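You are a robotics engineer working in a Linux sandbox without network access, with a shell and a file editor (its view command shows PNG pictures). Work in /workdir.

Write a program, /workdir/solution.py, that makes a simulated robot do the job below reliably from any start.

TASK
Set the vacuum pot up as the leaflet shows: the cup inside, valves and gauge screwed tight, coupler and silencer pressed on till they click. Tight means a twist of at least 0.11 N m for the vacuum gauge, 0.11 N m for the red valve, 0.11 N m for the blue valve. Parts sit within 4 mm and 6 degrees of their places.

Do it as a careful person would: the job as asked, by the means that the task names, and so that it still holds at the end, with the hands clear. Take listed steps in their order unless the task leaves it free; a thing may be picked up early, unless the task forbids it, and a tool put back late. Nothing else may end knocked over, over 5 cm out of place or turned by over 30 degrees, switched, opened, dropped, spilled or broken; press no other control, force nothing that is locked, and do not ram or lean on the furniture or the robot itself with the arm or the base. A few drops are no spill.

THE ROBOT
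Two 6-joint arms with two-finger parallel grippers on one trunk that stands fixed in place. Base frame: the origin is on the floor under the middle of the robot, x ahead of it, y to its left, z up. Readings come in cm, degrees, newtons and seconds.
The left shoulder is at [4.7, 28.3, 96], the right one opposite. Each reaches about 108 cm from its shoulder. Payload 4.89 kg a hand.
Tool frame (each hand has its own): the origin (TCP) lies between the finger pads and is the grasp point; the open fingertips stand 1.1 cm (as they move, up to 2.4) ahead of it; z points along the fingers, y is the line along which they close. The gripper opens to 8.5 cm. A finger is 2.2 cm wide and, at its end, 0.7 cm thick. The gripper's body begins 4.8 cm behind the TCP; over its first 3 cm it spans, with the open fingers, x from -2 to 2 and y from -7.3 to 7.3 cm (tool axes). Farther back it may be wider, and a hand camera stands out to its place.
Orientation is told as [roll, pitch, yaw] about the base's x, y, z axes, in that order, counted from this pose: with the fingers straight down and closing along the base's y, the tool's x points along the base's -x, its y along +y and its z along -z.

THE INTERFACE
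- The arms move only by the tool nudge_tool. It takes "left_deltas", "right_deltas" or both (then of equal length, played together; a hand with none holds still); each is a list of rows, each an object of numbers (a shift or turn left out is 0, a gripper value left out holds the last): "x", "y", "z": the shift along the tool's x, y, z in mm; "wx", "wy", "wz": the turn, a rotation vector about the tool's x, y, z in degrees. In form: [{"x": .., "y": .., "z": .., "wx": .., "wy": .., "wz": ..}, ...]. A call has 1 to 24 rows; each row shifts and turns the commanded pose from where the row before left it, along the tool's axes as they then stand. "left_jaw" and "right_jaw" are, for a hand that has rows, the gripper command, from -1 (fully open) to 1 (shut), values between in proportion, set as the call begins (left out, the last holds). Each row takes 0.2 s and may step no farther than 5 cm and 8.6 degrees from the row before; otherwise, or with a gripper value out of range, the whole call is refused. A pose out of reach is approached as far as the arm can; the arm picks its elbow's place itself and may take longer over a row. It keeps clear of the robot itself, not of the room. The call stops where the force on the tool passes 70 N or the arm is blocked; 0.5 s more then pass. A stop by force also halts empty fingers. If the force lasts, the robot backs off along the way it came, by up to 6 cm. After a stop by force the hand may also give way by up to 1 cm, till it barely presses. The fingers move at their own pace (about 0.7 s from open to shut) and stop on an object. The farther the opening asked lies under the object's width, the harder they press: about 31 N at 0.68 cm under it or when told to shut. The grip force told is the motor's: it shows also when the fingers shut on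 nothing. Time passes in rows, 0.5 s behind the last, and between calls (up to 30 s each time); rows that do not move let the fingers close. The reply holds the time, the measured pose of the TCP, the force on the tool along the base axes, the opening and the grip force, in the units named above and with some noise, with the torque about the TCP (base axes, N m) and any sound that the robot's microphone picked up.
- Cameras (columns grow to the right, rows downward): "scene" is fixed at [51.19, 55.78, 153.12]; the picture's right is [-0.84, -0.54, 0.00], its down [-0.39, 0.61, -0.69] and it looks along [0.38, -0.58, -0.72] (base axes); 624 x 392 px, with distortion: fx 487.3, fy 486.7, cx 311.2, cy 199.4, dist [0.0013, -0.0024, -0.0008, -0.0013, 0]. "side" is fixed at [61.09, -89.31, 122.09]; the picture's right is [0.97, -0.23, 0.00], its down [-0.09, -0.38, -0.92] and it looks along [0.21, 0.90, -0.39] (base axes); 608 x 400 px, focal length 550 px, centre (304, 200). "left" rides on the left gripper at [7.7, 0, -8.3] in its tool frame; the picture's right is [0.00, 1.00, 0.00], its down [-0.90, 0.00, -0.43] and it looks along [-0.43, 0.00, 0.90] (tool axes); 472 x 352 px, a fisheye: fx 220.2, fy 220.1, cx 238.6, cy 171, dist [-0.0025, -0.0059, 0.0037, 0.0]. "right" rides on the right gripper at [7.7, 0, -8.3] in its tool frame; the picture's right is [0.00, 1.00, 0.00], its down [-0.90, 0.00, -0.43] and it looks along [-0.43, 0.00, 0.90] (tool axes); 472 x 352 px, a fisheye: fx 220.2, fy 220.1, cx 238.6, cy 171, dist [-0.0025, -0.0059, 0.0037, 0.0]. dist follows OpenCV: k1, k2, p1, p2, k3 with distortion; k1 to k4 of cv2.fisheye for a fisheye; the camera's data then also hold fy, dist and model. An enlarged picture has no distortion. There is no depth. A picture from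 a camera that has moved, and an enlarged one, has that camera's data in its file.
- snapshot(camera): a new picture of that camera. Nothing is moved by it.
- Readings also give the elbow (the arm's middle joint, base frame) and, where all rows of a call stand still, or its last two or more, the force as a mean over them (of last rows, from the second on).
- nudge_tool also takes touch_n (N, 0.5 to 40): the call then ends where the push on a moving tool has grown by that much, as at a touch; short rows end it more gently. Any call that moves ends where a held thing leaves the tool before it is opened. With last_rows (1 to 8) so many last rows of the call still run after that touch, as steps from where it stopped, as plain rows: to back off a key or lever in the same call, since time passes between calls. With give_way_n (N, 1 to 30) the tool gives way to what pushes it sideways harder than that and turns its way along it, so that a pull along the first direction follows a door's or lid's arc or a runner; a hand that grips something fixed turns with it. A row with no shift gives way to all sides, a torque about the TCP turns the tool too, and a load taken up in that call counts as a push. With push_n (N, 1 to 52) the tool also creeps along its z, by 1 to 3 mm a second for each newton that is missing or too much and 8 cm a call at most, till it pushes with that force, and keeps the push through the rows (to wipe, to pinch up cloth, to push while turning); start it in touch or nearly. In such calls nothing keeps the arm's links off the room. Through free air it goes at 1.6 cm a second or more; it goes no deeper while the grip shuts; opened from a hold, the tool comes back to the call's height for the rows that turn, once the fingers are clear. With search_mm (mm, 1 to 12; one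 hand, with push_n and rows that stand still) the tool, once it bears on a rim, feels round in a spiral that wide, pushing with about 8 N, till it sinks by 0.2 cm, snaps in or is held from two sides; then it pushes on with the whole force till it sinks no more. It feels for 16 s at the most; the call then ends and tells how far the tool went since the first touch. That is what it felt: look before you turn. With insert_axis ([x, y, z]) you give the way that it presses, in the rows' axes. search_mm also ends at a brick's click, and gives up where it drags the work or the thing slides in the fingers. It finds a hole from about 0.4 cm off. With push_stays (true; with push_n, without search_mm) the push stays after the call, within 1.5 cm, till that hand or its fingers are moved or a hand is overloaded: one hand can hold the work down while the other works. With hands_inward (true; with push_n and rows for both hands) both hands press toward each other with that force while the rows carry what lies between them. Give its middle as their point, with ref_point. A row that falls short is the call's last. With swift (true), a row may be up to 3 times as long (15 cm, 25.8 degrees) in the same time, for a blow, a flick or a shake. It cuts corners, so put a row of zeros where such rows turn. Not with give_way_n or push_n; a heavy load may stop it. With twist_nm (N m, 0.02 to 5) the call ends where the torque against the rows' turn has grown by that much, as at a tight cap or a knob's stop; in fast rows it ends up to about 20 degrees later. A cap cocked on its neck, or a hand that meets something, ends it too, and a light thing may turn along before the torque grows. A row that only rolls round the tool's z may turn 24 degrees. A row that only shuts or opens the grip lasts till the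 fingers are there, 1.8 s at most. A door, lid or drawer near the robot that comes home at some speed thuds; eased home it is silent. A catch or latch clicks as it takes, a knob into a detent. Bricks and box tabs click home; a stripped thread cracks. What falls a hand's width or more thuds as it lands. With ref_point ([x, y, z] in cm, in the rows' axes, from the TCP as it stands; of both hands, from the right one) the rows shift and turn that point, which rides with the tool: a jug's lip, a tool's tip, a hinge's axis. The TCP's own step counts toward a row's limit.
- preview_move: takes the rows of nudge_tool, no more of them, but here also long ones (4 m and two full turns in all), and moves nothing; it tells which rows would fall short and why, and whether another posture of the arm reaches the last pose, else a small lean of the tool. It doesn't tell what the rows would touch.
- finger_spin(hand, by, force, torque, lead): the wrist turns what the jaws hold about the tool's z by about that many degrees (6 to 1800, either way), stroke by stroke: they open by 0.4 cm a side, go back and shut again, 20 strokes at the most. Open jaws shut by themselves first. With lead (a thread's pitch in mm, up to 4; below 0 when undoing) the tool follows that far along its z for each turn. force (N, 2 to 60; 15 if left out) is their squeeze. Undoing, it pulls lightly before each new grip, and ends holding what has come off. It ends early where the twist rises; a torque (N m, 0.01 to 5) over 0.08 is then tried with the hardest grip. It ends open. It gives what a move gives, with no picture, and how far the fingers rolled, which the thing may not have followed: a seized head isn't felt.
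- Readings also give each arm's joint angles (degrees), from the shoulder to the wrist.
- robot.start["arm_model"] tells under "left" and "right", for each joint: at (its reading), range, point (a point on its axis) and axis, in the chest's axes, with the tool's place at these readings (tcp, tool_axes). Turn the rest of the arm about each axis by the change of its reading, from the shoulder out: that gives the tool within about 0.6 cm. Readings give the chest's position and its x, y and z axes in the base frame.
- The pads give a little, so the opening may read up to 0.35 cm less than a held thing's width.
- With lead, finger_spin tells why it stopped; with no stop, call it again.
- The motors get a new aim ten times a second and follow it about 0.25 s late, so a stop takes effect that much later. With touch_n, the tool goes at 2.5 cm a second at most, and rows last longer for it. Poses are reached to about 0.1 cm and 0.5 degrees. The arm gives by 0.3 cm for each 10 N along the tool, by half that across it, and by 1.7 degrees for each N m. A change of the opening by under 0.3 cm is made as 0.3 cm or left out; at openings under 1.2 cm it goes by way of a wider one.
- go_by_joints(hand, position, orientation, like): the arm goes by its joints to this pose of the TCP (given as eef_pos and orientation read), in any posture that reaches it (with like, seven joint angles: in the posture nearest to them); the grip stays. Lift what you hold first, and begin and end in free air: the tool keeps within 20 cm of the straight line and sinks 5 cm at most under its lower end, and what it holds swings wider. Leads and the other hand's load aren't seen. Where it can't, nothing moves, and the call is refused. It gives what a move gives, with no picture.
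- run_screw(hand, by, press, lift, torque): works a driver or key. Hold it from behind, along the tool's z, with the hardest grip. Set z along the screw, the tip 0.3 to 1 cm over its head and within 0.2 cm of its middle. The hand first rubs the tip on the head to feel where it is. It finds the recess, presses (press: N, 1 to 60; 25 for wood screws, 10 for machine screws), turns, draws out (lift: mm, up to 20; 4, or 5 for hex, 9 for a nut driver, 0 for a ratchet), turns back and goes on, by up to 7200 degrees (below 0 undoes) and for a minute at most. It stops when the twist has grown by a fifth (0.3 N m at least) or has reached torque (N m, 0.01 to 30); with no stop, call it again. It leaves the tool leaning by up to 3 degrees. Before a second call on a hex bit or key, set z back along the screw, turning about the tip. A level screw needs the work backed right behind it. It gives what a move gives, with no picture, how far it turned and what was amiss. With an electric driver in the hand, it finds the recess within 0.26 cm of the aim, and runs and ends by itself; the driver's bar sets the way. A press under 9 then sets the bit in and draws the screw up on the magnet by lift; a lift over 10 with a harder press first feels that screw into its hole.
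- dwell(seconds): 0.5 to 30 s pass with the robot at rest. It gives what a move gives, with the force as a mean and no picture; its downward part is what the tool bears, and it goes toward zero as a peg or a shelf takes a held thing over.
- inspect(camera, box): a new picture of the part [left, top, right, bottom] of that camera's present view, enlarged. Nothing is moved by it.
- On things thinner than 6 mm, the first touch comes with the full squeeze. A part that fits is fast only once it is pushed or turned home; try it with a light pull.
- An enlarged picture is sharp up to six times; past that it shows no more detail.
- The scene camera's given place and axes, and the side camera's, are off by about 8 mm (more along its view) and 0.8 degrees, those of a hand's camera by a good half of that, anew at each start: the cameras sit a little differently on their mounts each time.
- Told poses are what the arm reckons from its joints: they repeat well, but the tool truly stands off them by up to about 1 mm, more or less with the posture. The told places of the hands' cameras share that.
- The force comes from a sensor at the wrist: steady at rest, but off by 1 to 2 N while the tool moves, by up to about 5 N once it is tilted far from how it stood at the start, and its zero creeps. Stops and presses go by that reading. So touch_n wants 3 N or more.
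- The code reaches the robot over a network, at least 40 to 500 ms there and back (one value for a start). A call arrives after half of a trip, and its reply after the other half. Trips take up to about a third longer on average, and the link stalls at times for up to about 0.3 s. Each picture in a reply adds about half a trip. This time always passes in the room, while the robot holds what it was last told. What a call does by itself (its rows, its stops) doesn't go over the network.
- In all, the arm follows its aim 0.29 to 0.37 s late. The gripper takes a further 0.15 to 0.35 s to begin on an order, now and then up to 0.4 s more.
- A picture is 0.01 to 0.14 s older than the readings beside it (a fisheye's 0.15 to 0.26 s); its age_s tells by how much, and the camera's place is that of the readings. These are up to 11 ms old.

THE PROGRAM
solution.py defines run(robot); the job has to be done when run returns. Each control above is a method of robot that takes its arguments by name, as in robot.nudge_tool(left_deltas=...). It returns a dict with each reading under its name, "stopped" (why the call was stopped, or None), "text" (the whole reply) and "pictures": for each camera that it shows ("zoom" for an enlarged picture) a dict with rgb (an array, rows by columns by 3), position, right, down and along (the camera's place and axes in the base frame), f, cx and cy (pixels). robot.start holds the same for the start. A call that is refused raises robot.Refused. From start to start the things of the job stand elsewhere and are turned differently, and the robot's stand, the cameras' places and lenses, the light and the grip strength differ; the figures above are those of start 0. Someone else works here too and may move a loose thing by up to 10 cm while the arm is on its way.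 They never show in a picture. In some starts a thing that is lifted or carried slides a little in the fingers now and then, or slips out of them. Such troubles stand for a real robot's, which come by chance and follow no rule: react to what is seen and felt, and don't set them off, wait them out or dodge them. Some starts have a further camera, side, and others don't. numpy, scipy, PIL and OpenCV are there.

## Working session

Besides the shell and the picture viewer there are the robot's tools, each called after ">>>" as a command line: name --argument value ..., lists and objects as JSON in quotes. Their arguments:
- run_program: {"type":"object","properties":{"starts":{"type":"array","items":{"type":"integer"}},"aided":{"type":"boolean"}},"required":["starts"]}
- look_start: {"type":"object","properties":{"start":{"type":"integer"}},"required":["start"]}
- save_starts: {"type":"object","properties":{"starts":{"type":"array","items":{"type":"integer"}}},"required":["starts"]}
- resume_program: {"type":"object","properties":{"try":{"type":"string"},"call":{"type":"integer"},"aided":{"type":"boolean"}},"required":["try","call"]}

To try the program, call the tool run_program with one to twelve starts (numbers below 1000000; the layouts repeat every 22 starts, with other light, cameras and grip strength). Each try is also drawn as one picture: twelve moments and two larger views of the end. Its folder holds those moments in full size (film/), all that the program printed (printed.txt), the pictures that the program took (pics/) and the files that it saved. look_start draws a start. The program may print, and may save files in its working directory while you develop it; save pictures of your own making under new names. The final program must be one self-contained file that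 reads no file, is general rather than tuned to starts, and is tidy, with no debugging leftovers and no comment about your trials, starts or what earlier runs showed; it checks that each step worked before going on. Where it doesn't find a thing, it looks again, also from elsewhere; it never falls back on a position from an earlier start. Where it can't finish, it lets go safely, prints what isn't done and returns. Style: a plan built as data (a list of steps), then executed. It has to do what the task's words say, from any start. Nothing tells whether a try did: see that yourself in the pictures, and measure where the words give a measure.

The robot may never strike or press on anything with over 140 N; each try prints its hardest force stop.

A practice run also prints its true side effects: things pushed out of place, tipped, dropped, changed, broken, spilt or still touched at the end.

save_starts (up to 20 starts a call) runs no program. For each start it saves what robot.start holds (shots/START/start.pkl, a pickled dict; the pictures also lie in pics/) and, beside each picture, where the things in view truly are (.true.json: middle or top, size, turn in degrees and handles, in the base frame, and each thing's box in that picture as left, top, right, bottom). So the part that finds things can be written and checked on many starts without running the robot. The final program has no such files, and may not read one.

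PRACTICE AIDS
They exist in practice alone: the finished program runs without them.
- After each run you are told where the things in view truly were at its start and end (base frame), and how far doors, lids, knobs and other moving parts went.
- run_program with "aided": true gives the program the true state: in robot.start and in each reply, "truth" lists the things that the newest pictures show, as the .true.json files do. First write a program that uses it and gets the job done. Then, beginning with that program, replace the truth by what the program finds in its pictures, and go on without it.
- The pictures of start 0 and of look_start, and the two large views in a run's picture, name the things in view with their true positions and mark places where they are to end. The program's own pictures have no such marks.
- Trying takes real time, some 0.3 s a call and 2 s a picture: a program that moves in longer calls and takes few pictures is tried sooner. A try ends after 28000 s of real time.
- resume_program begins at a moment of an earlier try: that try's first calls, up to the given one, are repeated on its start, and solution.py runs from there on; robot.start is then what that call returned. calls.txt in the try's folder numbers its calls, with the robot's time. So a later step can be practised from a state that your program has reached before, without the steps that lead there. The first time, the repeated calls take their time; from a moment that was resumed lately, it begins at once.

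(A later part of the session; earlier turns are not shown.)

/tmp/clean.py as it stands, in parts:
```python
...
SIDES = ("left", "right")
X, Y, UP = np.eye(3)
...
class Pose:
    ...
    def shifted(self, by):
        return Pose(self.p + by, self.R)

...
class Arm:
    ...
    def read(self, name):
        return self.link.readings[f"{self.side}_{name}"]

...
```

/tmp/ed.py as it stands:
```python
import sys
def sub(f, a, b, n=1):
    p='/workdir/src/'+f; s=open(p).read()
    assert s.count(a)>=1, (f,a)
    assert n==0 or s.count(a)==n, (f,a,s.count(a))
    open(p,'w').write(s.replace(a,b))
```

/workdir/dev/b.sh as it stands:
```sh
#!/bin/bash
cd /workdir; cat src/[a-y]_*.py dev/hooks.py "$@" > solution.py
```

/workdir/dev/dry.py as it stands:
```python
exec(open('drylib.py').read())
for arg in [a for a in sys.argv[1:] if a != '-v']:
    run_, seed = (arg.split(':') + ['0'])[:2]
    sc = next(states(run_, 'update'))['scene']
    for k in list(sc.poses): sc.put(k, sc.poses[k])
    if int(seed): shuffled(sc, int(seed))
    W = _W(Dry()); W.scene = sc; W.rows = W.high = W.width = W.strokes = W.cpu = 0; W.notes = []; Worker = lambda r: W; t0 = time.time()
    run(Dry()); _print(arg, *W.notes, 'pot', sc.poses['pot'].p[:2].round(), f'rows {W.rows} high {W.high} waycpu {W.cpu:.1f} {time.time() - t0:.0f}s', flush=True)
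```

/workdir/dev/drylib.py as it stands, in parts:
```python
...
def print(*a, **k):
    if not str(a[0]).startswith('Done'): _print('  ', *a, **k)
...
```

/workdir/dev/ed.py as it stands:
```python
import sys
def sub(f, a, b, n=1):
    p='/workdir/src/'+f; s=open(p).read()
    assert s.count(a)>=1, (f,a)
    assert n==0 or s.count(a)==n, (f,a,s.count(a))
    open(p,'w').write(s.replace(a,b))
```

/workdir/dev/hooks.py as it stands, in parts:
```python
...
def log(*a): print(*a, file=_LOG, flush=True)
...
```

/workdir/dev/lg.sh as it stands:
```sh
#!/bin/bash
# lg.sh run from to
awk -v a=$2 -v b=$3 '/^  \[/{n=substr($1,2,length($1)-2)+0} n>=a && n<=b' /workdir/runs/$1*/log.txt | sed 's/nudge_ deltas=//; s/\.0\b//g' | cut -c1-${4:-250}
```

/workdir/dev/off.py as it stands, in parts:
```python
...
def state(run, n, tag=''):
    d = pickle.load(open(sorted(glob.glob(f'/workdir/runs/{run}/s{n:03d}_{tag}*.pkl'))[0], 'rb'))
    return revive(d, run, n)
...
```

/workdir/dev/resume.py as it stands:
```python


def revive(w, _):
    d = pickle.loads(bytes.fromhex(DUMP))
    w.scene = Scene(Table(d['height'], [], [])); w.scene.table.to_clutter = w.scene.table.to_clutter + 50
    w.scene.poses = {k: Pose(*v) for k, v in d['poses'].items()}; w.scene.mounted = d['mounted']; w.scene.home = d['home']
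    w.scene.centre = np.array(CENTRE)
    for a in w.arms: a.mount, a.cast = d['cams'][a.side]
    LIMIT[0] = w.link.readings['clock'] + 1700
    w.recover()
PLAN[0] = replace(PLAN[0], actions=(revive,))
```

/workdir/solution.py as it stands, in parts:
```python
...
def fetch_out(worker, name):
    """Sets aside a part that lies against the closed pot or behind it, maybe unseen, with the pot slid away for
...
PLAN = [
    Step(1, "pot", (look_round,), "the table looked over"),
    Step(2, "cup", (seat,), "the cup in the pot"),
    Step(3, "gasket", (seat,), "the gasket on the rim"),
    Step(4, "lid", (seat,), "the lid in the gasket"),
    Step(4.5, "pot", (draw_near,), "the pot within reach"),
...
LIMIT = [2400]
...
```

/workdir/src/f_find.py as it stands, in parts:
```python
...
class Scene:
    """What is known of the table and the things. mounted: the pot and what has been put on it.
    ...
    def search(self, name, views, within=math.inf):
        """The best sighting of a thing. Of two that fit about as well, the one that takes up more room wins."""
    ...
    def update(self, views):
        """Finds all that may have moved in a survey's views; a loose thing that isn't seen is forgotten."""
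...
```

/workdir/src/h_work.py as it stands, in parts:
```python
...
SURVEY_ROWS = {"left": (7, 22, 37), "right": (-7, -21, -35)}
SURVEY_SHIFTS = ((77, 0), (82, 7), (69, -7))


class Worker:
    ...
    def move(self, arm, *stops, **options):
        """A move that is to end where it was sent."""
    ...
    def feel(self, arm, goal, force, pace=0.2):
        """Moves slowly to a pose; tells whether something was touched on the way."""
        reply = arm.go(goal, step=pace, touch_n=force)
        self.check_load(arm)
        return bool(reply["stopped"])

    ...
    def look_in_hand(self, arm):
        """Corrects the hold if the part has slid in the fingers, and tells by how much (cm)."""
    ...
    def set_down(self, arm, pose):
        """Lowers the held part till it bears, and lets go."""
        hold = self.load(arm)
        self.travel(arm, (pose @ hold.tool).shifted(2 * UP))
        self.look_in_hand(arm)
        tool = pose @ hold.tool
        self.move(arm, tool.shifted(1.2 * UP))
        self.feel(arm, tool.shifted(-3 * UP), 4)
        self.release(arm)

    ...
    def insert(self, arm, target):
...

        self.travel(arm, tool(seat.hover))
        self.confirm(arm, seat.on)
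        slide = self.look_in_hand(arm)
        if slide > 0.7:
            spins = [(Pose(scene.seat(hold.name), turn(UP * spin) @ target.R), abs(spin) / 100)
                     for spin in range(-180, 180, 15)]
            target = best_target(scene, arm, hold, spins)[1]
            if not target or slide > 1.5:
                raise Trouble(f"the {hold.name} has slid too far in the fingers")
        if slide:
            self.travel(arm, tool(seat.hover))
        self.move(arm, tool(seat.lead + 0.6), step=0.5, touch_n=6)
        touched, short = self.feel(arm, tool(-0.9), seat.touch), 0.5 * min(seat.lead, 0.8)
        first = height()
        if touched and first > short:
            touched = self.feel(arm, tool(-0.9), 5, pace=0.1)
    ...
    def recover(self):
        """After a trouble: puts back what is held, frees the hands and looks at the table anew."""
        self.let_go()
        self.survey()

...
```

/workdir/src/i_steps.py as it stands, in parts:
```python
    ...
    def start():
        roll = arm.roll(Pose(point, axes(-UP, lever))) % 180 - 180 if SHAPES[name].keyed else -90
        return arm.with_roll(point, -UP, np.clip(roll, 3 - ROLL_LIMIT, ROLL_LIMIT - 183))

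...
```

>>> resume_program --try "026_start53" --call 361

```text
start 53: the program crashed; ended at 956 s after 4 calls; force stops 0; side effects: none; picture: runs/027_start53/film.png
truly, at the start (base frame, cm): vacuum pot middle [85.3, 5.6, 78.2], turned -92.0 degrees; silicone cup middle [70.0, 28.7, 77.0], turned 179.0 degrees; gasket middle [88.0, 32.7, 74.9], turned 21.0 degrees; pot lid middle [90.0, -16.7, 75.8], turned 126.0 degrees; red valve middle [74.3, -15.8, 75.0], turned 143.0 degrees; blue valve middle [66.4, -11.2, 75.3], turned -142.0 degrees; vacuum gauge middle [70.0, 13.2, 77.6], turned -102.0 degrees; hose coupler middle [65.7, 5.8, 75.0], turned 80.0 degrees; silencer middle [67.5, -18.9, 74.8], turned -19.0 degrees; fittings board middle [70.3, 3.0, 74.9], turned -90.0 degrees
truly, at the end (base frame, cm): vacuum pot middle [84.3, 21.2, 78.2], turned -91.0 degrees; silicone cup middle [84.3, 21.1, 77.9], turned 180.0 degrees; gasket middle [84.3, 21.3, 82.7], turned 21.0 degrees; pot lid middle [84.2, 21.4, 84.7], turned 5.0 degrees; red valve middle [88.3, 19.8, 87.3], turned 177.0 degrees; blue valve middle [80.3, 18.9, 87.3], turned -106.0 degrees; vacuum gauge middle [73.7, 24.3, 75.9], turned -120.0 degrees; hose coupler middle [65.7, 5.8, 75.0], turned 80.0 degrees; silencer middle [67.5, -18.9, 74.8], turned -19.0 degrees; fittings board middle [70.3, 3.0, 74.9], turned -90.0 degrees; vacuum pot leaflet middle [112.9, 9.0, 87.3], turned -90.0 degrees
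Traceback (most recent call last):
  File "solution.py", line 2418, in run
    try: _run(robot)
         ~~~~^^^^^^^
  File "solution.py", line 2299, in run
    action(worker, step.part)
    ~~~~~~^^^^^^^^^^^^^^^^^^^
  File "solution.py", line 2434, in revive
    w.recover()
    ~~~~~~~~~^^
  File "solution.py", line 2008, in recover
    self.survey()
    ~~~~~~~~~~~^^
  File "solution.py", line 1776, in survey
    self.scene.update(self.overview())
                      ~~~~~~~~~~~~~^^
  File "solution.py", line 1772, in overview
    views += [enlarge(arm, [ahead, spot.p[1], self.scene.table.height], 16) for ahead in (69, 90)]
              ~~~~~~~^^^^^^^^^^^^^^^^^^^^^^^^^^^^^^^^^^^^^^^^^^^^^^^^^^^^^^
  File "solution.py", line 2345, in enlarge
    v = _enlarge(arm, point, radius)
  File "solution.py", line 354, in enlarge
    lens = arm.link.robot.start["pictures"][arm.side]
           ~~~~~~~~~~~~~~~~~~~~~~~~~~~~~~~~^^^^^^^^^^
KeyError: 'left'
```

```bash
cd /workdir/dev; python - <<'E'
s=open('resume.py').read()
s=s.replace("    w.recover()\n","    r = w.link.robot; r.start['pictures'] = {s: r.snapshot(camera=s)['pictures'][s] for s in SIDES}\n    w.recover()\n")
open('resume.py','w').write(s)
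E
./b.sh /tmp/dump.py dev/resume.py
```

```text
(no output)
```

>>> resume_program --try "026_start53" --call 361

```text
start 53: the program ran to its end; ended at 1641 s after 254 calls; force stops 0; side effects: none; picture: runs/028_start53/film.png
truly, at the start (base frame, cm): vacuum pot middle [85.3, 5.6, 78.2], turned -92.0 degrees; silicone cup middle [70.0, 28.7, 77.0], turned 179.0 degrees; gasket middle [88.0, 32.7, 74.9], turned 21.0 degrees; pot lid middle [90.0, -16.7, 75.8], turned 126.0 degrees; red valve middle [74.3, -15.8, 75.0], turned 143.0 degrees; blue valve middle [66.4, -11.2, 75.3], turned -142.0 degrees; vacuum gauge middle [70.0, 13.2, 77.6], turned -102.0 degrees; hose coupler middle [65.7, 5.8, 75.0], turned 80.0 degrees; silencer middle [67.5, -18.9, 74.8], turned -19.0 degrees; fittings board middle [70.3, 3.0, 74.9], turned -90.0 degrees
truly, at the end (base frame, cm): vacuum pot middle [84.3, 21.2, 78.2], turned -91.0 degrees; silicone cup middle [84.3, 21.1, 77.9], turned 180.0 degrees; gasket middle [84.4, 21.1, 82.7], turned 19.0 degrees; pot lid middle [84.3, 21.2, 84.7], turned 2.0 degrees; red valve middle [88.3, 19.4, 87.3], turned 174.0 degrees; blue valve middle [80.2, 18.9, 87.3], turned -108.0 degrees; vacuum gauge middle [84.1, 25.7, 87.3], turned 115.0 degrees; hose coupler middle [88.2, 19.1, 91.1], turned -104.0 degrees; silencer middle [80.5, 18.8, 90.6], turned 120.0 degrees; thumb nut middle [82.5, 72.0, 85.3], turned -90.0 degrees
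[49] Trouble with the gauge tight on the black stud: the left arm fell short: out of reach.
[49] While letting go: there is no clear way for the arm.
[252] END cpu 194
```

```bash
cd /workdir/dev; grep -n "PLAN\|SLIDE\|TROUBLE\|INHAND" ../runs/028_start53/log.txt | cut -c1-200 | head -20; ./lg.sh 028_start53 38 54 230
```

```text
23:PLAN gauge NONE 1s
31:PLAN gauge NONE 1s
32:PLAN gauge NONE 0s
33:PLAN gauge left cost 2.59 chord 1.2 w 1.8 open 3.0 tilt 47/46 roll 105/-9 slack 1.4/3.6 room 0.58/0.71 [-1.94  0.01 -0.  ] to [75.26 39.13 74.88] 2s
37:PLAN gauge left cost 2.60 chord 1.2 w 1.8 open 3.0 tilt 47/46 roll 105/-9 slack 1.5/3.6 room 0.58/0.71 [-1.94  0.   -0.  ] to [75.26 39.13 74.88] 4s
48:INHAND 2.56848154459008 before gauge [73.03 37.98 78.16] t68 | after gauge [72.85 37.9  76.97] t102 v046
52:TROUBLE the left arm fell short: out of reach @ move<set_down<set_aside<make_room<prepare<seat
54:TROUBLE there is no clear way for the arm @ plan_way<travel<set_down<let_go<recover<run
72:PLAN gauge left cost 0.67 chord 1.8 w 5.0 open 6.2 tilt 46/45 roll -18/-56 slack 6.4/7.6 room 0.57/2.50 [-0.9   0.24  5.53] to [84.12 25.74 84.86] 1s
80:PLAN gauge left cost 0.64 chord 1.8 w 5.0 open 6.2 tilt 45/45 roll -22/-56 slack 12.3/7.7 room 0.57/2.50 [-0.93  0.    5.03] to [84.11 25.74 84.86] 1s
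92:INHAND 0.0 before gauge [84.13 25.8  90.06] t0 | after gauge [84.13 25.8  90.06] t0 v093
150:PLAN coupler right cost 1.41 chord 1.8 w 2.0 open 3.2 tilt 14/84 roll -48/-4 slack 17.8/3.8 room 0.53/0.32 [-2.05  0.55  1.69] to [88.18 19.14 88.86] 12s
158:PLAN coupler right cost 1.87 chord 1.1 w 2.0 open 3.2 tilt 15/84 roll -47/-4 slack 16.0/3.9 room 0.50/0.29 [-2.2   0.59  1.7 ] to [88.25 19.12 88.86] 7s
170:INHAND 0.0 before coupler [88.26 19.07 93.97] t0 | after coupler [88.26 19.07 93.97] t0 v174
196:PLAN silencer right cost 2.35 chord 1.1 w 1.8 open 3.0 tilt 12/84 roll 113/0 slack 16.3/12.1 room 0.63/0.48 [-2.13 -0.    1.39] to [80.46 18.87 88.86] 8s
204:PLAN silencer right cost 2.35 chord 1.1 w 1.8 open 3.0 tilt 13/84 roll 113/0 slack 16.3/12.1 room 0.63/0.50 [-2.13  0.    1.39] to [80.43 18.83 88.86] 3s
216:INHAND 0.0 before silencer [80.5  18.88 93.44] t0 | after silencer [80.5  18.88 93.44] t0 v223
  [39] 1067 L nudge_ left=3 [71.05, 19.88, 78.25] [0.2, 48.5, -120.4] F [-0.4, -3.5, -1] M [0.35, -0.05, 0.16] w 3.05 0.1 | 
  [40] 1069.6 L nudge_ left=8 touch_n=5 [72.07, 21.54, 76.53] [0.3, 47.9, -120.3] F [-0.6, -4.2, -1.4] M [0.44, -0.08, 0.19] w 3.05 0.1 | 
  [41] 1071.2 L nudge_ left=1 jaw=1 [72.07, 21.54, 76.52] [0.4, 48, -120.3] F [-0.9, -4.3, -1] M [0.43, -0.1, 0.18] w 1.95 43.9 | 
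  [42] 1072.7 L nudge_ left=2 [72.07, 21.54, 76.52] [0.4, 48, -120.3] F [-1.1, -3.8, -1.6] M [0.43, -0.13, 0.13] w 1.95 43.6 | 
  [43] 1074.6 L nudge_ left=5 [72.04, 21.56, 79.01] [0.4, 47.9, -120.3] F [-0.3, -3.9, -2.8] M [0.46, -0.07, 0.17] w 1.95 43.3 | 
  [44] 1081.1 L nudge_ left=24 [75.86, 39.38, 85] [-0.3, 47, 26.2] F [0.6, 4.4, 1.7] M [-0.23, -0.31, 0.4] w 1.73 43.6 | 
  [45] 1083.2 L nudge_ left=5 [75.9, 39.41, 78.86] [-0.4, 47.4, 26.2] F [1.6, 5.1, 7.6] M [-0.38, -0.01, 0.4] w 1.73 43.6 | 
INHAND 2.56848154459008 before gauge [73.03 37.98 78.16] t68 | after gauge [72.85 37.9  76.97] t102 v046
  [47] 1086.3 L nudge_ left=7 [75.93, 39.52, 77.97] [0.3, 56.7, 27.2] F [1.2, 5.2, 2.6] M [-0.14, -0.42, 0.49] w 1.68 43.8 | left hand out of reach, approached as far as the arm can: row 2 (row 2: joint 3 at its end (1 is at the s
  [48] 1087.6 L nudge_ left=6 [75.85, 39.45, 77.94] [-0.3, 57, 26.6] F [1, 5.5, 2.1] M [-0.18, -0.38, 0.52] w 1.68 44 | left hand out of reach, approached as far as the arm can: row 1 (row 1: joint 3 at its end (1 is at the should
  [49] 1088.7 L nudge_ left=6 [75.8, 39.53, 77.91] [-0.3, 57, 26.7] F [1.1, 5.9, 2.5] M [-0.19, -0.42, 0.55] w 1.68 43.6 | left hand out of reach, approached as far as the arm can: row 1 (row 1: joint 3 at its end (1 is at the sho
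TROUBLE the left arm fell short: out of reach @ move<set_down<set_aside<make_room<prepare<seat
PRINT Trouble with the gauge tight on the black stud: the left arm fell short: out of reach. (call 49, cpu 80)
TROUBLE there is no clear way for the arm @ plan_way<travel<set_down<let_go<recover<run
PRINT While letting go: there is no clear way for the arm. (call 49, cpu 82)
  [50] 1092.2 L nudge_ left=10 touch_n=4 [75.71, 39.46, 77.76] [-0.2, 57.3, 26.7] F [1, 5.8, 2.1] M [-0.21, -0.39, 0.53] w 1.68 43.8 | stopped in row 3 (left hand): the force on the tool changed by as much as was asked; the comman
  [51] 1093.8 L nudge_ left=1 jaw=0.29 [75.72, 39.46, 77.78] [-0.3, 57.3, 26.7] F [1.1, 5.6, 3.3] M [-0.18, -0.37, 0.53] w 3.05 0.1 | 
  [52] 1095.8 L nudge_ left=5 [73.84, 41.12, 79.95] [-0.3, 57.3, 26.7] F [1, 5.2, 2.7] M [-0.18, -0.32, 0.5] w 3.05 0 | 
  [53] 1099 L nudge_ left=11 [81.98, 13.91, 103.98] [0.2, 0.1, 0] F [-0.5, 0.4, -0.4] M [-0.05, -0.05, 0] w 3.05 0.1 | 
  [54] 1100.8 L nudge_ left=1 jaw=-1 [81.98, 13.93, 103.98] [0.2, 0.2, 0] F [0, 0.4, 0] M [-0.04, 0.01, 0] w 8.53 0 | 
```

```bash
cd /workdir/dev; python - <<'E'
from ed import sub
sub('h_work.py','''        self.look_in_hand(arm)
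        tool = pose @ hold.tool
        self.move(arm, tool.shifted(1.2 * UP))
        self.feel(arm, tool.shifted(-3 * UP), 4)
''','''        if self.look_in_hand(arm) < FAR_SLIDE:
            self.move(arm, (pose @ hold.tool).shifted(1.2 * UP))
        self.feel(arm, arm.aim.shifted(-4.2 * UP), 4)
''')
sub('h_work.py','slide > 1.5:','slide > FAR_SLIDE:')
sub('h_work.py','''SURVEY_SHIFTS = ((77, 0), (82, 7), (69, -7))
''','''SURVEY_SHIFTS = ((77, 0), (82, 7), (69, -7))
FAR_SLIDE = 1.5
''')
import glob,re,collections
n=0
for f in sorted(glob.glob('/workdir/runs/02[3-8]_*/log.txt')):
    L=open(f).read().split('\n'); name=None
    for i,l in enumerate(L):
        if l.startswith('PLAN'): name=l[5:14]
        if re.search(r'nudge_ (left|right)=2 \[',l) and 'jaw=' in L[i-1]:
            w=lambda s: float(re.search(r' w (\S+)',s).group(1))
            try: a,b=w(l),w(L[i+1])
            except Exception: continue
            n+=1
            if a-b>0.12 and 'held thing' not in L[i+1]: print(f.split('/')[-2],l[:8],name,a,b,[x[:60] for x in L[i+1:i+22] if x.startswith(('TROUBLE','INHAND'))][:2])
print(n)
E
```

```text
026_start45   [290]  gauge lef 4.96 4.63 ['INHAND True before gauge [87.96 35.46 90.15] t0 | after gaug', 'TROUBLE the gauge does not sit right @ seat<run<run<<module>']
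243
```

```bash
cd /workdir/dev; cat > ghost.py <<'E'

# ---- development only: in some starts, slide the finished pot by the gauge as if a part were hidden behind it
_GHOST = []
def ghost(w, name):
    s = w.link.robot.start
    if not _GHOST and int(abs(s['left_eef_pos'][1] * s['right_eef_pos'][2]) * 100) % 4 == 0:
        _GHOST.append(1); print('GHOST'); LIMIT[0] += 400
        fetch_out(w, 'ghost')
PLAN[-2:] = [replace(s, actions=(ghost, *s.actions)) for s in PLAN[-2:]]
E
./b.sh dev/ghost.py; cd ..; python -c "
import runpy; runpy.run_path('solution.py')"; rm -f log.txt; cat src/[a-y]_*.py | awk 'length>120' | wc -l; cd dev; export OMP_NUM_THREADS=1; timeout 400 python dry.py 025_start23 & timeout 400 python dry.py 026_start45; wait
```

```text
0
026_start45 cupR0.8(14) gasL1.7(22) lidR1.0(15) [lid [-3. 32.]  7s] [lid [-3. 32.]  6s] redL0.8(22) bluR1.3(7) gauL0.4(15) couL1.3(16) silL2.3(15) pot [87. 31.] rows 2200 high 251 waycpu 0.3 68s
025_start23 cupR0.8(14) gasL1.7(22) lidR1.0(15) [lid [-4. 32.]  12s] [lid [-4. 32.]  9s] redL0.8(21) bluR1.2(7) gauL0.4(15) couR1.7(12) silR2.2(13) pot [86. 32.] rows 2246 high 253 waycpu 0.2 80s
```

>>> run_program --starts '[20,21,48,51,52,56,57,58,59,61,62,63]'

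```text
start 20: the program ran to its end; ended at 1559 s after 522 calls; force stops 0; side effects: none; picture: runs/029_start20/film.png
truly, at the start (base frame, cm): vacuum pot middle [90.1, 5.7, 78.2], turned -21.0 degrees; silicone cup middle [68.3, 25.3, 77.0], turned 124.0 degrees; gasket middle [87.8, 31.7, 74.9], turned 68.0 degrees; pot lid middle [88.5, -20.0, 75.8], turned 96.0 degrees; red valve middle [63.6, -2.1, 75.0], turned 172.0 degrees; blue valve middle [66.7, -25.6, 75.0], turned -130.0 degrees; vacuum gauge middle [74.0, 3.5, 77.6], turned -71.0 degrees; hose coupler middle [76.8, -16.7, 75.0], turned 142.0 degrees; silencer middle [66.8, -11.6, 75.1], turned -102.0 degrees; fittings board middle [73.0, -0.7, 74.9], turned -100.0 degrees
truly, at the end (base frame, cm): vacuum pot middle [84.2, 19.4, 78.2], turned -22.0 degrees; silicone cup middle [84.3, 19.3, 77.9], turned 111.0 degrees; gasket middle [84.2, 19.6, 82.7], turned 68.0 degrees; pot lid middle [84.1, 19.6, 84.7], turned -14.0 degrees; red valve middle [87.2, 16.7, 87.3], turned -140.0 degrees; blue valve middle [79.7, 18.6, 87.3], turned -169.0 degrees; vacuum gauge middle [85.2, 23.9, 87.3], turned -73.0 degrees; hose coupler middle [87.3, 16.5, 91.1], turned 94.0 degrees; silencer middle [79.8, 18.3, 90.6], turned 114.0 degrees; thumb nut middle [82.5, 67.0, 85.3], turned -90.0 degrees; clogged roller middle [82.5, 67.0, 80.7], turned -90.0 degrees
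[51] Trouble with the cup in the pot: the cup is not where it was.
[522] END cpu 405

start 21: the simulator could not run this start; take another

start 48: the simulator could not run this start; take another

start 51: the program ran to its end; ended at 1910 s after 660 calls; force stops 0; side effects: none; picture: runs/029_start51/film.png
truly, at the start (base frame, cm): vacuum pot middle [91.7, -1.3, 78.2], turned -86.0 degrees; silicone cup middle [72.5, 21.0, 77.0], turned 28.0 degrees; gasket middle [90.6, 22.7, 74.9], turned 96.0 degrees; pot lid middle [90.2, -22.3, 75.8], turned 176.0 degrees; red valve middle [68.6, -10.6, 75.0], turned 19.0 degrees; blue valve middle [78.9, 9.6, 75.0], turned 90.0 degrees; vacuum gauge middle [71.6, 4.5, 76.7], turned 176.0 degrees; hose coupler middle [70.0, -20.2, 75.0], turned 63.0 degrees; silencer middle [80.7, -22.0, 74.8], turned 174.0 degrees; fittings board middle [75.3, -7.0, 74.9], turned -90.0 degrees
truly, at the end (base frame, cm): vacuum pot middle [86.7, 28.7, 78.2], turned -95.0 degrees; silicone cup middle [86.7, 28.6, 77.9], turned 18.0 degrees; gasket middle [86.6, 28.8, 82.7], turned 86.0 degrees; pot lid middle [86.4, 28.9, 84.7], turned -57.0 degrees; red valve middle [86.6, 24.6, 87.3], turned -173.0 degrees; blue valve middle [82.5, 31.2, 87.3], turned 161.0 degrees; vacuum gauge middle [90.2, 31.3, 87.3], turned 169.0 degrees; hose coupler middle [86.6, 24.4, 91.1], turned -92.0 degrees; silencer middle [82.4, 30.9, 90.6], turned 132.0 degrees; thumb nut middle [87.5, 62.0, 85.3], turned -90.0 degrees
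[432] Trouble with the coupler clicked onto the red valve: the coupler slipped out of the fingers.
[473] Trouble with the silencer clicked onto the blue valve: the silencer slipped out of the fingers.
[509] Trouble with the coupler clicked onto the red valve: the coupler slipped out of the fingers.
[660] END cpu 470

start 52: the simulator could not run this start; take another

start 56: the program ran to its end; ended at 1733 s after 568 calls; force stops 0; side effects: none; picture: runs/029_start56/film.png
truly, at the start (base frame, cm): vacuum pot middle [91.5, 4.9, 78.2], turned 98.0 degrees; silicone cup middle [71.2, 22.6, 77.0], turned 75.0 degrees; gasket middle [86.4, 26.7, 74.9], turned -93.0 degrees; pot lid middle [92.5, -22.3, 75.8], turned 94.0 degrees; red valve middle [66.2, -10.3, 75.0], turned -7.0 degrees; blue valve middle [83.1, -9.0, 75.0], turned -34.0 degrees; vacuum gauge middle [71.6, 14.2, 76.7], turned -121.0 degrees; hose coupler middle [77.6, 4.2, 75.0], turned 63.0 degrees; silencer middle [75.0, -22.3, 74.8], turned -148.0 degrees; fittings board middle [70.3, -2.0, 74.9], turned -90.0 degrees; thumb nut middle [82.5, 67.0, 85.3], turned -90.0 degrees
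truly, at the end (base frame, cm): vacuum pot middle [86.5, 26.6, 78.2], turned 97.0 degrees; silicone cup middle [86.5, 26.5, 77.9], turned 84.0 degrees; gasket middle [86.4, 26.7, 82.7], turned -94.0 degrees; pot lid middle [86.2, 26.7, 84.7], turned 48.0 degrees; red valve middle [90.6, 28.3, 87.3], turned 166.0 degrees; blue valve middle [85.2, 22.5, 87.3], turned -165.0 degrees; vacuum gauge middle [82.9, 29.7, 87.3], turned -123.0 degrees; hose coupler middle [90.5, 28.0, 91.1], turned 165.0 degrees; silencer middle [85.3, 22.3, 90.6], turned 136.0 degrees; thumb nut middle [82.5, 67.0, 85.3], turned -90.0 degrees; clogged roller middle [82.5, 67.0, 80.7], turned -90.0 degrees
[54] Trouble with the cup in the pot: the cup has moved.
[91] Trouble with the cup in the pot: the fingers did not get hold of the cup.
[568] END cpu 412

start 57: the program ran to its end; ended at 2128 s after 669 calls; force stops 0; side effects: none; picture: runs/029_start57/film.png
truly, at the start (base frame, cm): vacuum pot middle [91.9, -2.1, 78.2], turned -90.0 degrees; silicone cup middle [74.9, 19.6, 77.0], turned 103.0 degrees; gasket middle [94.5, 27.1, 74.9], turned -168.0 degrees; pot lid middle [92.5, -22.2, 75.8], turned 108.0 degrees; red valve middle [76.8, -28.3, 75.0], turned -41.0 degrees; blue valve middle [84.9, 4.0, 75.3], turned 161.0 degrees; vacuum gauge middle [76.2, 0.4, 77.6], turned -90.0 degrees; hose coupler middle [81.3, -6.6, 75.0], turned 176.0 degrees; silencer middle [72.5, 9.6, 74.8], turned -43.0 degrees; fittings board middle [76.2, -8.1, 74.9], turned -90.0 degrees
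truly, at the end (base frame, cm): vacuum pot middle [85.7, 26.7, 78.2], turned -91.0 degrees; silicone cup middle [85.7, 26.6, 77.9], turned 101.0 degrees; gasket middle [85.6, 26.8, 82.7], turned -171.0 degrees; pot lid middle [85.5, 26.7, 84.7], turned 9.0 degrees; red valve middle [89.6, 25.4, 87.3], turned -172.0 degrees; blue valve middle [81.9, 24.2, 87.3], turned -171.0 degrees; vacuum gauge middle [84.8, 31.2, 87.3], turned -95.0 degrees; hose coupler middle [89.7, 25.1, 91.1], turned 86.0 degrees; silencer middle [82.0, 23.9, 90.6], turned 75.0 degrees; thumb nut middle [87.5, 62.0, 85.3], turned -90.0 degrees
[494] GHOST
[669] END cpu 571

start 58: the simulator could not run this start; take another

start 59: the simulator could not run this start; take another

start 61: the program ran to its end; ended at 1839 s after 629 calls; force stops 0; side effects: none; picture: runs/029_start61/film.png
truly, at the start (base frame, cm): vacuum pot middle [83.1, 7.9, 78.2], turned -176.0 degrees; silicone cup middle [62.1, 25.0, 77.0], turned 177.0 degrees; gasket middle [82.0, 38.2, 74.9], turned -59.0 degrees; pot lid middle [83.0, -13.3, 75.8], turned -115.0 degrees; red valve middle [60.5, -2.5, 75.0], turned -175.0 degrees; blue valve middle [67.3, -20.4, 75.0], turned -175.0 degrees; vacuum gauge middle [64.2, 5.8, 77.6], turned 66.0 degrees; hose coupler middle [72.5, 10.4, 75.0], turned 144.0 degrees; silencer middle [70.8, 21.9, 74.8], turned -110.0 degrees; fittings board middle [65.3, 3.0, 74.9], turned -90.0 degrees
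truly, at the end (base frame, cm): vacuum pot middle [86.2, 25.5, 78.2], turned -177.0 degrees; silicone cup middle [86.2, 25.4, 77.9], turned 176.0 degrees; gasket middle [86.2, 25.5, 82.7], turned -60.0 degrees; pot lid middle [86.1, 25.4, 84.7], turned -12.0 degrees; red valve middle [89.3, 22.6, 87.3], turned -130.0 degrees; blue valve middle [81.8, 24.3, 87.3], turned -165.0 degrees; vacuum gauge middle [87.1, 29.8, 87.3], turned 65.0 degrees; hose coupler middle [89.5, 22.4, 91.1], turned 96.0 degrees; silencer middle [81.8, 24.0, 90.6], turned 134.0 degrees; thumb nut middle [77.5, 72.0, 85.3], turned -90.0 degrees; clogged roller middle [77.5, 72.0, 80.7], turned -90.0 degrees
[296] Trouble with the blue valve tight on the blue stud: the blue valve has moved.
[629] END cpu 409

start 62: the program ran to its end; ended at 1609 s after 501 calls; force stops 0; side effects: none; picture: runs/029_start62/film.png
truly, at the start (base frame, cm): vacuum pot middle [87.9, -3.0, 78.2], turned -83.0 degrees; silicone cup middle [69.5, 17.7, 77.0], turned 2.0 degrees; gasket middle [87.1, 19.4, 74.9], turned 179.0 degrees; pot lid middle [87.7, -26.1, 75.8], turned -77.0 degrees; red valve middle [65.7, -33.5, 75.0], turned 87.0 degrees; blue valve middle [72.8, -30.4, 75.0], turned -132.0 degrees; vacuum gauge middle [66.6, -3.5, 77.6], turned -179.0 degrees; hose coupler middle [74.7, -16.7, 75.2], turned 6.0 degrees; silencer middle [71.4, -7.6, 75.7], turned -174.0 degrees; fittings board middle [69.0, -7.8, 74.9], turned -84.0 degrees
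truly, at the end (base frame, cm): vacuum pot middle [82.3, 14.1, 78.2], turned -85.0 degrees; silicone cup middle [82.3, 14.0, 77.9], turned 0.0 degrees; gasket middle [82.2, 14.0, 82.7], turned 178.0 degrees; pot lid middle [82.2, 13.9, 84.7], turned -16.0 degrees; red valve middle [85.1, 10.9, 87.3], turned -136.0 degrees; blue valve middle [78.0, 13.0, 87.3], turned 122.0 degrees; vacuum gauge middle [83.4, 18.2, 87.3], turned -178.0 degrees; hose coupler middle [85.3, 10.7, 91.1], turned -132.0 degrees; silencer middle [77.8, 12.8, 90.6], turned 100.0 degrees; thumb nut middle [82.5, 57.0, 85.3], turned -90.0 degrees; clogged roller middle [82.5, 57.0, 80.7], turned -90.0 degrees; scrap tray middle [75.0, 69.0, 75.6], turned -90.0 degrees
[501] END cpu 374

start 63: the simulator could not run this start; take another
```

```bash
cd /workdir; ls -d runs/029*; for s in 21 48 52 58 59 63; do d=runs/029_start$s; [ -d $d ] && (echo $s; ls $d | wc -l; tail -n 2 $d/log.txt | cut -c1-200; tail -n 2 $d/printed.txt); done; df -h /workdir /tmp | cat; du -sh runs; free -g
```

```text
runs/029_start20
runs/029_start21
runs/029_start48
runs/029_start51
runs/029_start52
runs/029_start56
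runs/029_start57
runs/029_start58
runs/029_start59
runs/029_start61
runs/029_start62
runs/029_start63
21
24
SEARCH blue valve [69.71 -0.38 74.99] t90 0.48+0.70 5s
SEARCH silencer [ 68.98 -10.7   74.78] t98 0.76+0.80 1s
48
24
SEARCH gauge [74.67  4.44 76.56] t12 0.80+0.54 70s
SEARCH red valve [ 67.56 -33.58  74.97] t90 0.58+0.81 2s
52
24
SEARCH lid [ 92.88 -19.7   75.83] t0 0.64+0.92 2s
SEARCH board [75.43 -2.05 74.94] t0 0.80+0.80 9s
58
24
SEARCH gasket [86.07 28.6  74.96] t0 0.76+0.87 2s
SEARCH lid [ 89.8  -27.02  75.81] t0 0.55+0.87 3s
59
24
SEARCH cup [73.8  15.73 76.99] t0 0.96+0.87 1s
SEARCH gauge [76.51  4.33 77.4 ] t5 0.84+0.61 4s
63
24
SEARCH blue valve [ 72.41 -16.77  74.99] t90 0.59+0.67 3s
SEARCH silencer [ 74.23 -26.34  74.74] t98 0.75+0.97 1s
Filesystem      Size  Used Avail Use% Mounted on
/dev/vda        252G  8.0G   74G  10% /
/dev/vda        252G  8.0G   74G  10% /
6.5G	runs
               total        used        free      shared  buff/cache   available
Mem:               3           0           3           0           0           3
Swap:              0           0           0
```

```bash
cd /workdir; for s in 20 51 56 57 61 62; do echo "== $s"; grep "SLIDE\|TROUBLE\|DISAGREE\|INHAND [^0]\|INHAND 0.[1-9]\|search_mm\|PLAN.*NONE" runs/029_start$s/log.txt | cut -c1-150; done
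```

```text
== 20
TROUBLE the cup is not where it was @ locate<prepare<seat<run<run<<module>
SLIDE left [90.03  5.71 74.02] [-6. 16.  0.] [] cost 1.4 chord 1.4 10s
SLIDE left [90.21  5.7  74.02] [-6. 14.  0.] [] cost 1.4 chord 1.4 9s
== 51
SLIDE left [91.69 -1.43 74.01] [-4. 28.  0.] [] cost 2.3 chord 1.1 7s
SLIDE left [91.64 -1.55 74.01] [-4. 30.  0.] [] cost 2.3 chord 1.1 5s
TROUBLE the coupler slipped out of the fingers @ check_load<move<travel<insert<<genexpr><seat
TROUBLE the silencer slipped out of the fingers @ check_load<move<travel<insert<<genexpr><seat
TROUBLE the coupler slipped out of the fingers @ check_load<move<pick<seat<run<run
PLAN silencer NONE 1s
PLAN silencer NONE 1s
PLAN silencer NONE 0s
  [583] 1701.6 R nudge_ right=3 push_n=8 search_mm=5 [80.84, 29.53, 90.74] [-0.1, -55.8, 42.3] F [0.1, -0.1, 8.8] M [0.05, 0.28, 0.2] w 1.8 37.8 | the
== 56
TROUBLE the cup has moved @ confirm<pick<seat<run<run
TROUBLE the fingers did not get hold of the cup @ pick<seat<run<run<<module><_run_code
SLIDE left [91.51  4.9  73.93] [-5. 22.  0.] [] cost 1.8 chord 1.4 11s
SLIDE left [91.51  5.02 73.93] [-5. 22.  0.] [] cost 1.8 chord 1.4 6s
== 57
SLIDE left [91.88 -2.1  74.03] [-6. 30.  0.] ['blue valve'] cost 4.9 chord 1.1 9s
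PLAN blue valve NONE 3s
PLAN blue valve NONE 3s
PLAN blue valve NONE 2s
SLIDE left [91.88 -2.1  74.03] [-6. 28.  0.] ['blue valve'] cost 4.9 chord 1.1 10s
SLIDE left [91.88 -2.1  74.03] [-6. 28.  0.] [] cost 2.4 chord 1.1 11s
SLIDE left [91.89 -2.09 74.03] [-6. 28.  0.] [] cost 2.4 chord 1.1 9s
SLIDE left [85.84 25.79 74.03] [  5. -20.   0.] [] cost 1.0 chord 1.8 31s
SLIDE left [85.92 25.76 74.03] [  5. -20.   0.] [] cost 1.0 chord 1.8 28s
SLIDE left [88.49 15.63 74.03] [-3. 12.  0.] [] cost 0.8 chord 1.8 27s
SLIDE left [88.52 15.67 74.03] [-3. 12.  0.] [] cost 0.8 chord 1.8 25s
== 61
SLIDE left [83.14  7.84 73.97] [ 1. 20.  0.] [] cost 1.1 chord 1.7 11s
SLIDE left [83.16  7.98 73.97] [ 3. 18.  0.] [] cost 1.1 chord 1.7 8s
PLAN red valve NONE 5s
PLAN red valve NONE 2s
PLAN red valve NONE 3s
TROUBLE the blue valve has moved @ confirm<pick<seat<run<run
== 62
SLIDE left [87.86 -3.   73.96] [-5. 18.  0.] [] cost 1.7 chord 1.4 9s
SLIDE left [87.87 -3.05 73.96] [-5. 18.  0.] [] cost 1.7 chord 1.4 10s
  [472] 1525.6 R nudge_ right=3 push_n=8 search_mm=5 [76.07, 11.88, 90.66] [0.3, -75.9, 27.3] F [6.1, 10.6, 9.0] M [-0.22, 0.27, -0.06] w 1.71 28.6 | 
```

```bash
cd /workdir; for s in 21 48 52 58 59 63 20 51; do d=runs/029_start$s; echo $s $(stat -c %y $d/log.txt | cut -c12-19) $(stat -c %y $d/v042.pkl $d/v0{38,39,40,41}.pkl 2>/dev/null | head -1 | cut -c12-19); done; ls runs/029_start21; dmesg 2>/dev/null | tail -8 | cut -c1-220; nproc; grep SEARCH runs/029_start{20,51,57}/log.txt | head -30 | cut -c1-120; cd dev; export OMP_NUM_THREADS=1; cat > y.py <<'E'
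exec(open('off.py').read())
import resource
rss=lambda: resource.getrusage(resource.RUSAGE_SELF).ru_maxrss//1024
print('start',rss())
d=state('029_start20',42,'update'); sc=d['scene']; sc.poses={}; print('loaded',rss())
_s=Scene.search
def s(self,name,*a,**k):
    t=time.time(); r=_s(self,name,*a,**k); print(name,rss(),'%.0fs'%(time.time()-t),flush=True); return r
Scene.search=s
sc.update(d['V'])
E
python y.py
```

```text
21 22:56:08
48 22:56:20
52 22:44:58
58 22:44:51
59 22:44:38
63 22:55:58
20 23:41:45
51 23:50:16
log.txt
pics
printed.txt
solution.py
v003.pkl
v005.pkl
v007.pkl
v008.pkl
v011.pkl
v013.pkl
v015.pkl
v016.pkl
v018.pkl
v019.pkl
v021.pkl
v022.pkl
v024.pkl
v025.pkl
v028.pkl
v029.pkl
v031.pkl
v032.pkl
v034.pkl
v035.pkl
2
runs/029_start20/log.txt:SEARCH pot [90.01  5.64 78.28] t0 0.91+0.83 2s
runs/029_start20/log.txt:SEARCH gasket [87.79 31.66 74.94] t0 0.75+0.80 2s
runs/029_start20/log.txt:SEARCH lid [ 88.56 -20.02  75.84] t0 0.64+0.94 2s
runs/029_start20/log.txt:SEARCH board [73.04 -0.61 74.96] t0 0.76+0.76 8s
runs/029_start20/log.txt:SEARCH cup [68.27 25.55 77.04] t0 0.95+0.74 1s
runs/029_start20/log.txt:SEARCH gauge [74.07  3.52 77.62] t0 0.79+0.60 5s
runs/029_start20/log.txt:SEARCH red valve [63.44 -1.98 74.56] t89 0.59+0.69 3s
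runs/029_start20/log.txt:SEARCH blue valve [ 66.89 -25.54  75.04] t90 0.56+0.81 4s
runs/029_start20/log.txt:SEARCH silencer [ 66.82 -11.61  75.12] t112 0.74+0.97 1s
runs/029_start20/log.txt:SEARCH coupler [ 76.96 -16.72  75.02] t90 0.73+0.69 10s
runs/029_start20/log.txt:SEARCH pot [89.98  5.72 78.24] t0 0.90+0.99 1s
runs/029_start20/log.txt:SEARCH gasket [87.77 31.75 74.95] t0 0.80+0.82 1s
runs/029_start20/log.txt:SEARCH lid [ 88.45 -20.03  75.81] t0 0.61+0.87 1s
runs/029_start20/log.txt:SEARCH board [72.94 -0.63 74.92] t0 0.74+0.82 6s
runs/029_start20/log.txt:SEARCH cup [69.23 19.02 77.05] t0 0.92+0.73 1s
runs/029_start20/log.txt:SEARCH gauge [73.9   3.69 77.65] t0 0.78+0.69 1s
runs/029_start20/log.txt:SEARCH red valve [63.59 -2.1  75.04] t90 0.63+0.94 1s
runs/029_start20/log.txt:SEARCH blue valve [ 66.8  -25.56  75.05] t90 0.58+0.79 1s
runs/029_start20/log.txt:SEARCH silencer [ 66.71 -11.61  75.06] t112 0.69+0.96 1s
runs/029_start20/log.txt:SEARCH coupler [ 76.85 -16.71  75.02] t90 0.71+0.78 12s
runs/029_start51/log.txt:SEARCH pot [91.71 -1.38 78.32] t0 0.94+0.88 2s
runs/029_start51/log.txt:SEARCH gasket [90.75 22.57 74.94] t1 0.71+0.88 2s
runs/029_start51/log.txt:SEARCH lid [ 90.29 -22.34  75.81] t0 0.62+0.87 2s
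runs/029_start51/log.txt:SEARCH board [75.43 -7.09 74.91] t1 0.89+0.95 2s
runs/029_start51/log.txt:SEARCH cup [72.59 20.85 77.03] t0 0.96+0.87 2s
runs/029_start51/log.txt:SEARCH gauge [71.77  4.46 76.78] t0 0.80+0.60 4s
runs/029_start51/log.txt:SEARCH red valve [ 68.63 -10.66  75.04] t90 0.56+0.78 3s
runs/029_start51/log.txt:SEARCH blue valve [79.04  9.31 75.04] t90 0.59+0.77 3s
runs/029_start51/log.txt:SEARCH silencer [ 80.82 -22.01  74.79] t98 0.69+0.91 1s
runs/029_start51/log.txt:SEARCH coupler [ 70.21 -20.25  74.99] t90 0.71+0.69 11s
start 87
loaded 198
pot 254 3s
gasket 269 3s
lid 287 3s
board 295 9s
cup 301 1s
gauge 372 5s
red valve 372 4s
blue valve 372 4s
silencer 372 2s
coupler 384 13s
```

```bash
cd /workdir; sed -n 1,135p src/c_view.py
```

```text
# ---------------------------------------------------------------- pictures

INDEPENDENT_EDGES = 30


class View:
    """An enlarged picture from a hand camera, with that camera's corrected place."""

    def __init__(self, picture, side, tool, opening, mount, cast):
        self.rgb = picture["rgb"].astype(np.float32)
        self.size = np.array(self.rgb.shape[1::-1])
        self.side, self.tool, self.opening = side, tool, opening
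        self.fingers = (fingers(round(opening, 1)), tool @ FINGER_FRAME)
        self.told = Pose(picture["position"], axes(picture["along"], picture["right"]))
        self.f, self.centre = picture["f"], np.array([picture["cx"], picture["cy"]])
        self.blurred = {}
        self.remount(mount)
        red, green, blue = np.moveaxis(self.soft(1.0) + 6, -1, 0)
        self.tints = np.log(np.dstack([red / green, blue / green, (red + green + blue) / 255])) - np.float32(cast)

    def remount(self, mount):
        """mount: the camera's shift (cm) and turn (degrees) on the hand, in tool axes."""
        self.camera = Pose(self.told.p + self.tool.R @ mount[:3],
                           turn(self.tool.R @ mount[3:]) @ self.told.R)

    def project(self, points):
        q = self.camera.local(points)
        return q[..., :2] / np.maximum(q[..., 2:], 0.5) * self.f + self.centre

    def pixels(self, length, at):
        """How many pixels a length makes at a place."""
        return length * self.f / np.linalg.norm(at - self.camera.p, axis=-1)

    def shows(self, pixels, border=3):
        return ((pixels > border) & (pixels < self.size - 1 - border)).all(-1)

    def soft(self, sigma):
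        if sigma not in self.blurred:
            self.blurred[sigma] = cv2.GaussianBlur(self.rgb, (0, 0), sigma)
        return self.blurred[sigma]

    def normals(self, points, tangents):
        """Pixels of points on edges, and the directions across these edges in the picture."""
        pixels = self.project(points)
        along = unit(self.project(points + 0.01 * tangents) - pixels)
        return pixels, along[..., ::-1] * [1, -1]

    def find_edges(self, pixels, normals, reach):
        """The best edge within reach of each pixel, along its normal, and its contrast."""
        steps = np.arange(-reach - 1, reach + 1.01, 0.5)
        profile = sample(self.soft(1.0), pixels[:, None] + normals[:, None] * steps[:, None])
        slope = np.linalg.norm(profile[:, 2:] - profile[:, :-2], axis=2)
        steps = steps[1:-1]
        peak = (slope[:, 1:-1] >= slope[:, :-2]) & (slope[:, 1:-1] >= slope[:, 2:])
        worth = np.sqrt(slope[:, 1:-1]) * peak * (1 - 0.6 * (steps[1:-1] / reach) ** 2)
        k, i = worth.argmax(1) + 1, np.arange(len(pixels))
        a, b, c = slope[i, k - 1], slope[i, k], slope[i, k + 1]
        fine = np.clip(0.5 * (a - c) / np.minimum(a - 2 * b + c, -1e-6), -1, 1)
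        return pixels + normals * (steps[k] + 0.5 * fine)[:, None], b * peak[i, k - 1]

    def edge_score(self, pixels, normals, scale):
        """How well each of a batch of outlines lies on edges: 0 to 1."""
        image = self.soft(scale)
        step = sample(image, pixels + scale * normals) - sample(image, pixels - scale * normals)
        contrast = np.sqrt((step * step).sum(-1))
        return (contrast / (contrast + 14) * self.shows(pixels)).mean(-1)


def sample(image, pixels):
    pixels = np.clip(pixels, -9, 9999).astype(np.float32)
    return cv2.remap(image, pixels, None, cv2.INTER_LINEAR, borderMode=cv2.BORDER_REPLICATE)


def camera_of(tool):
    return tool @ CAMERA


def enlarge(arm, point, radius):
    """An enlarged picture of a ball of that radius round the point."""
    lens = arm.link.robot.start["pictures"][arm.side]
    height, width = lens["rgb"].shape[:2]
    q = camera_of(arm.pose).local(point)
    middle = unit(q[:2]) * math.radians(between(q, UP)) * lens["f"] + [lens["cx"], lens["cy"]]
    half = max(lens["f"] * math.atan(radius / np.linalg.norm(q)), 25)
    middle = np.clip(middle, half, np.array([width, height]) - half)
    box = [int(round(n)) for n in (*(middle - half), *(middle + half))]
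    picture = arm.link.call("inspect", camera=arm.side, box=box)["pictures"]["zoom"]
    return View(picture, arm.side, arm.pose, arm.opening, arm.mount, arm.cast)


def search(score, start, spread, rounds=8, batch=240):
    """Cross-entropy search for the best value of a score that takes a batch of guesses."""
    random = np.random.default_rng(1)
    best, mean, cover = np.array(start, float), np.array(start, float), np.diag(np.square(spread, dtype=float))
    for _ in range(rounds):
        guesses = np.vstack([best, random.multivariate_normal(mean, cover, batch, check_valid="ignore")])
        scores = score(guesses)
        elite = guesses[np.argsort(-scores)[:batch // 10]]
        best, mean = elite[0], elite.mean(0)
        cover = 0.75 * np.atleast_2d(np.cov(elite.T)) + 0.25 * cover
    return best, scores.max()


def polish(outline, start, reaches, prior, tolerance=0.0):
    """Fits outline(x), a list of (view, points, tangents), to the edges in the views.

    prior(x) gives further misses, which are to stay small too. Returns x and the share of the
    outline that then lies on an edge, within the tolerance (cm)."""
    x = np.array(start, float)
    for reach in reaches:
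        found = []
        for view, points, tangents in outline(x):
            pixels, normals = view.normals(points, tangents)
            edges, contrast = view.find_edges(pixels, normals, reach)
            shown = view.shows(pixels)
            found.append((edges, normals, np.clip((contrast - 3) / 6, 0, 1) * shown, shown))

        def misses(x):
            return np.concatenate([((edges - view.project(points)) * normals).sum(1)
                                   for (view, points, _), (edges, normals, _, _) in zip(outline(x), found)])

        clear, shown = (np.concatenate([f[i] for f in found]) for i in (2, 3))
        now, own = misses(x), prior(x)
        steps = 1e-3 * np.eye(len(x))
        slopes = np.column_stack([np.r_[misses(x + step) - now, prior(x + step) - own] for step in steps]) / 1e-3
        change = np.zeros(len(x))
        for _ in range(8):
            left = now + slopes[:len(now)] @ change
            trust = clear * math.sqrt(INDEPENDENT_EDGES / len(now)) / np.hypot(1, left / max(0.6, reach / 4))
            weights = np.r_[trust, np.ones(len(own))]
            change = np.linalg.lstsq(slopes * weights[:, None], -np.r_[now, own] * weights, rcond=None)[0]
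        x = x + change
    close = np.concatenate([np.maximum(1.5, view.pixels(tolerance, points)) for view, points, _ in outline(x)])
    return x, ((np.abs(misses(x)) < close) & (clear > 0.2)).sum() / max(shown.sum(), 0.5 * len(shown))
```

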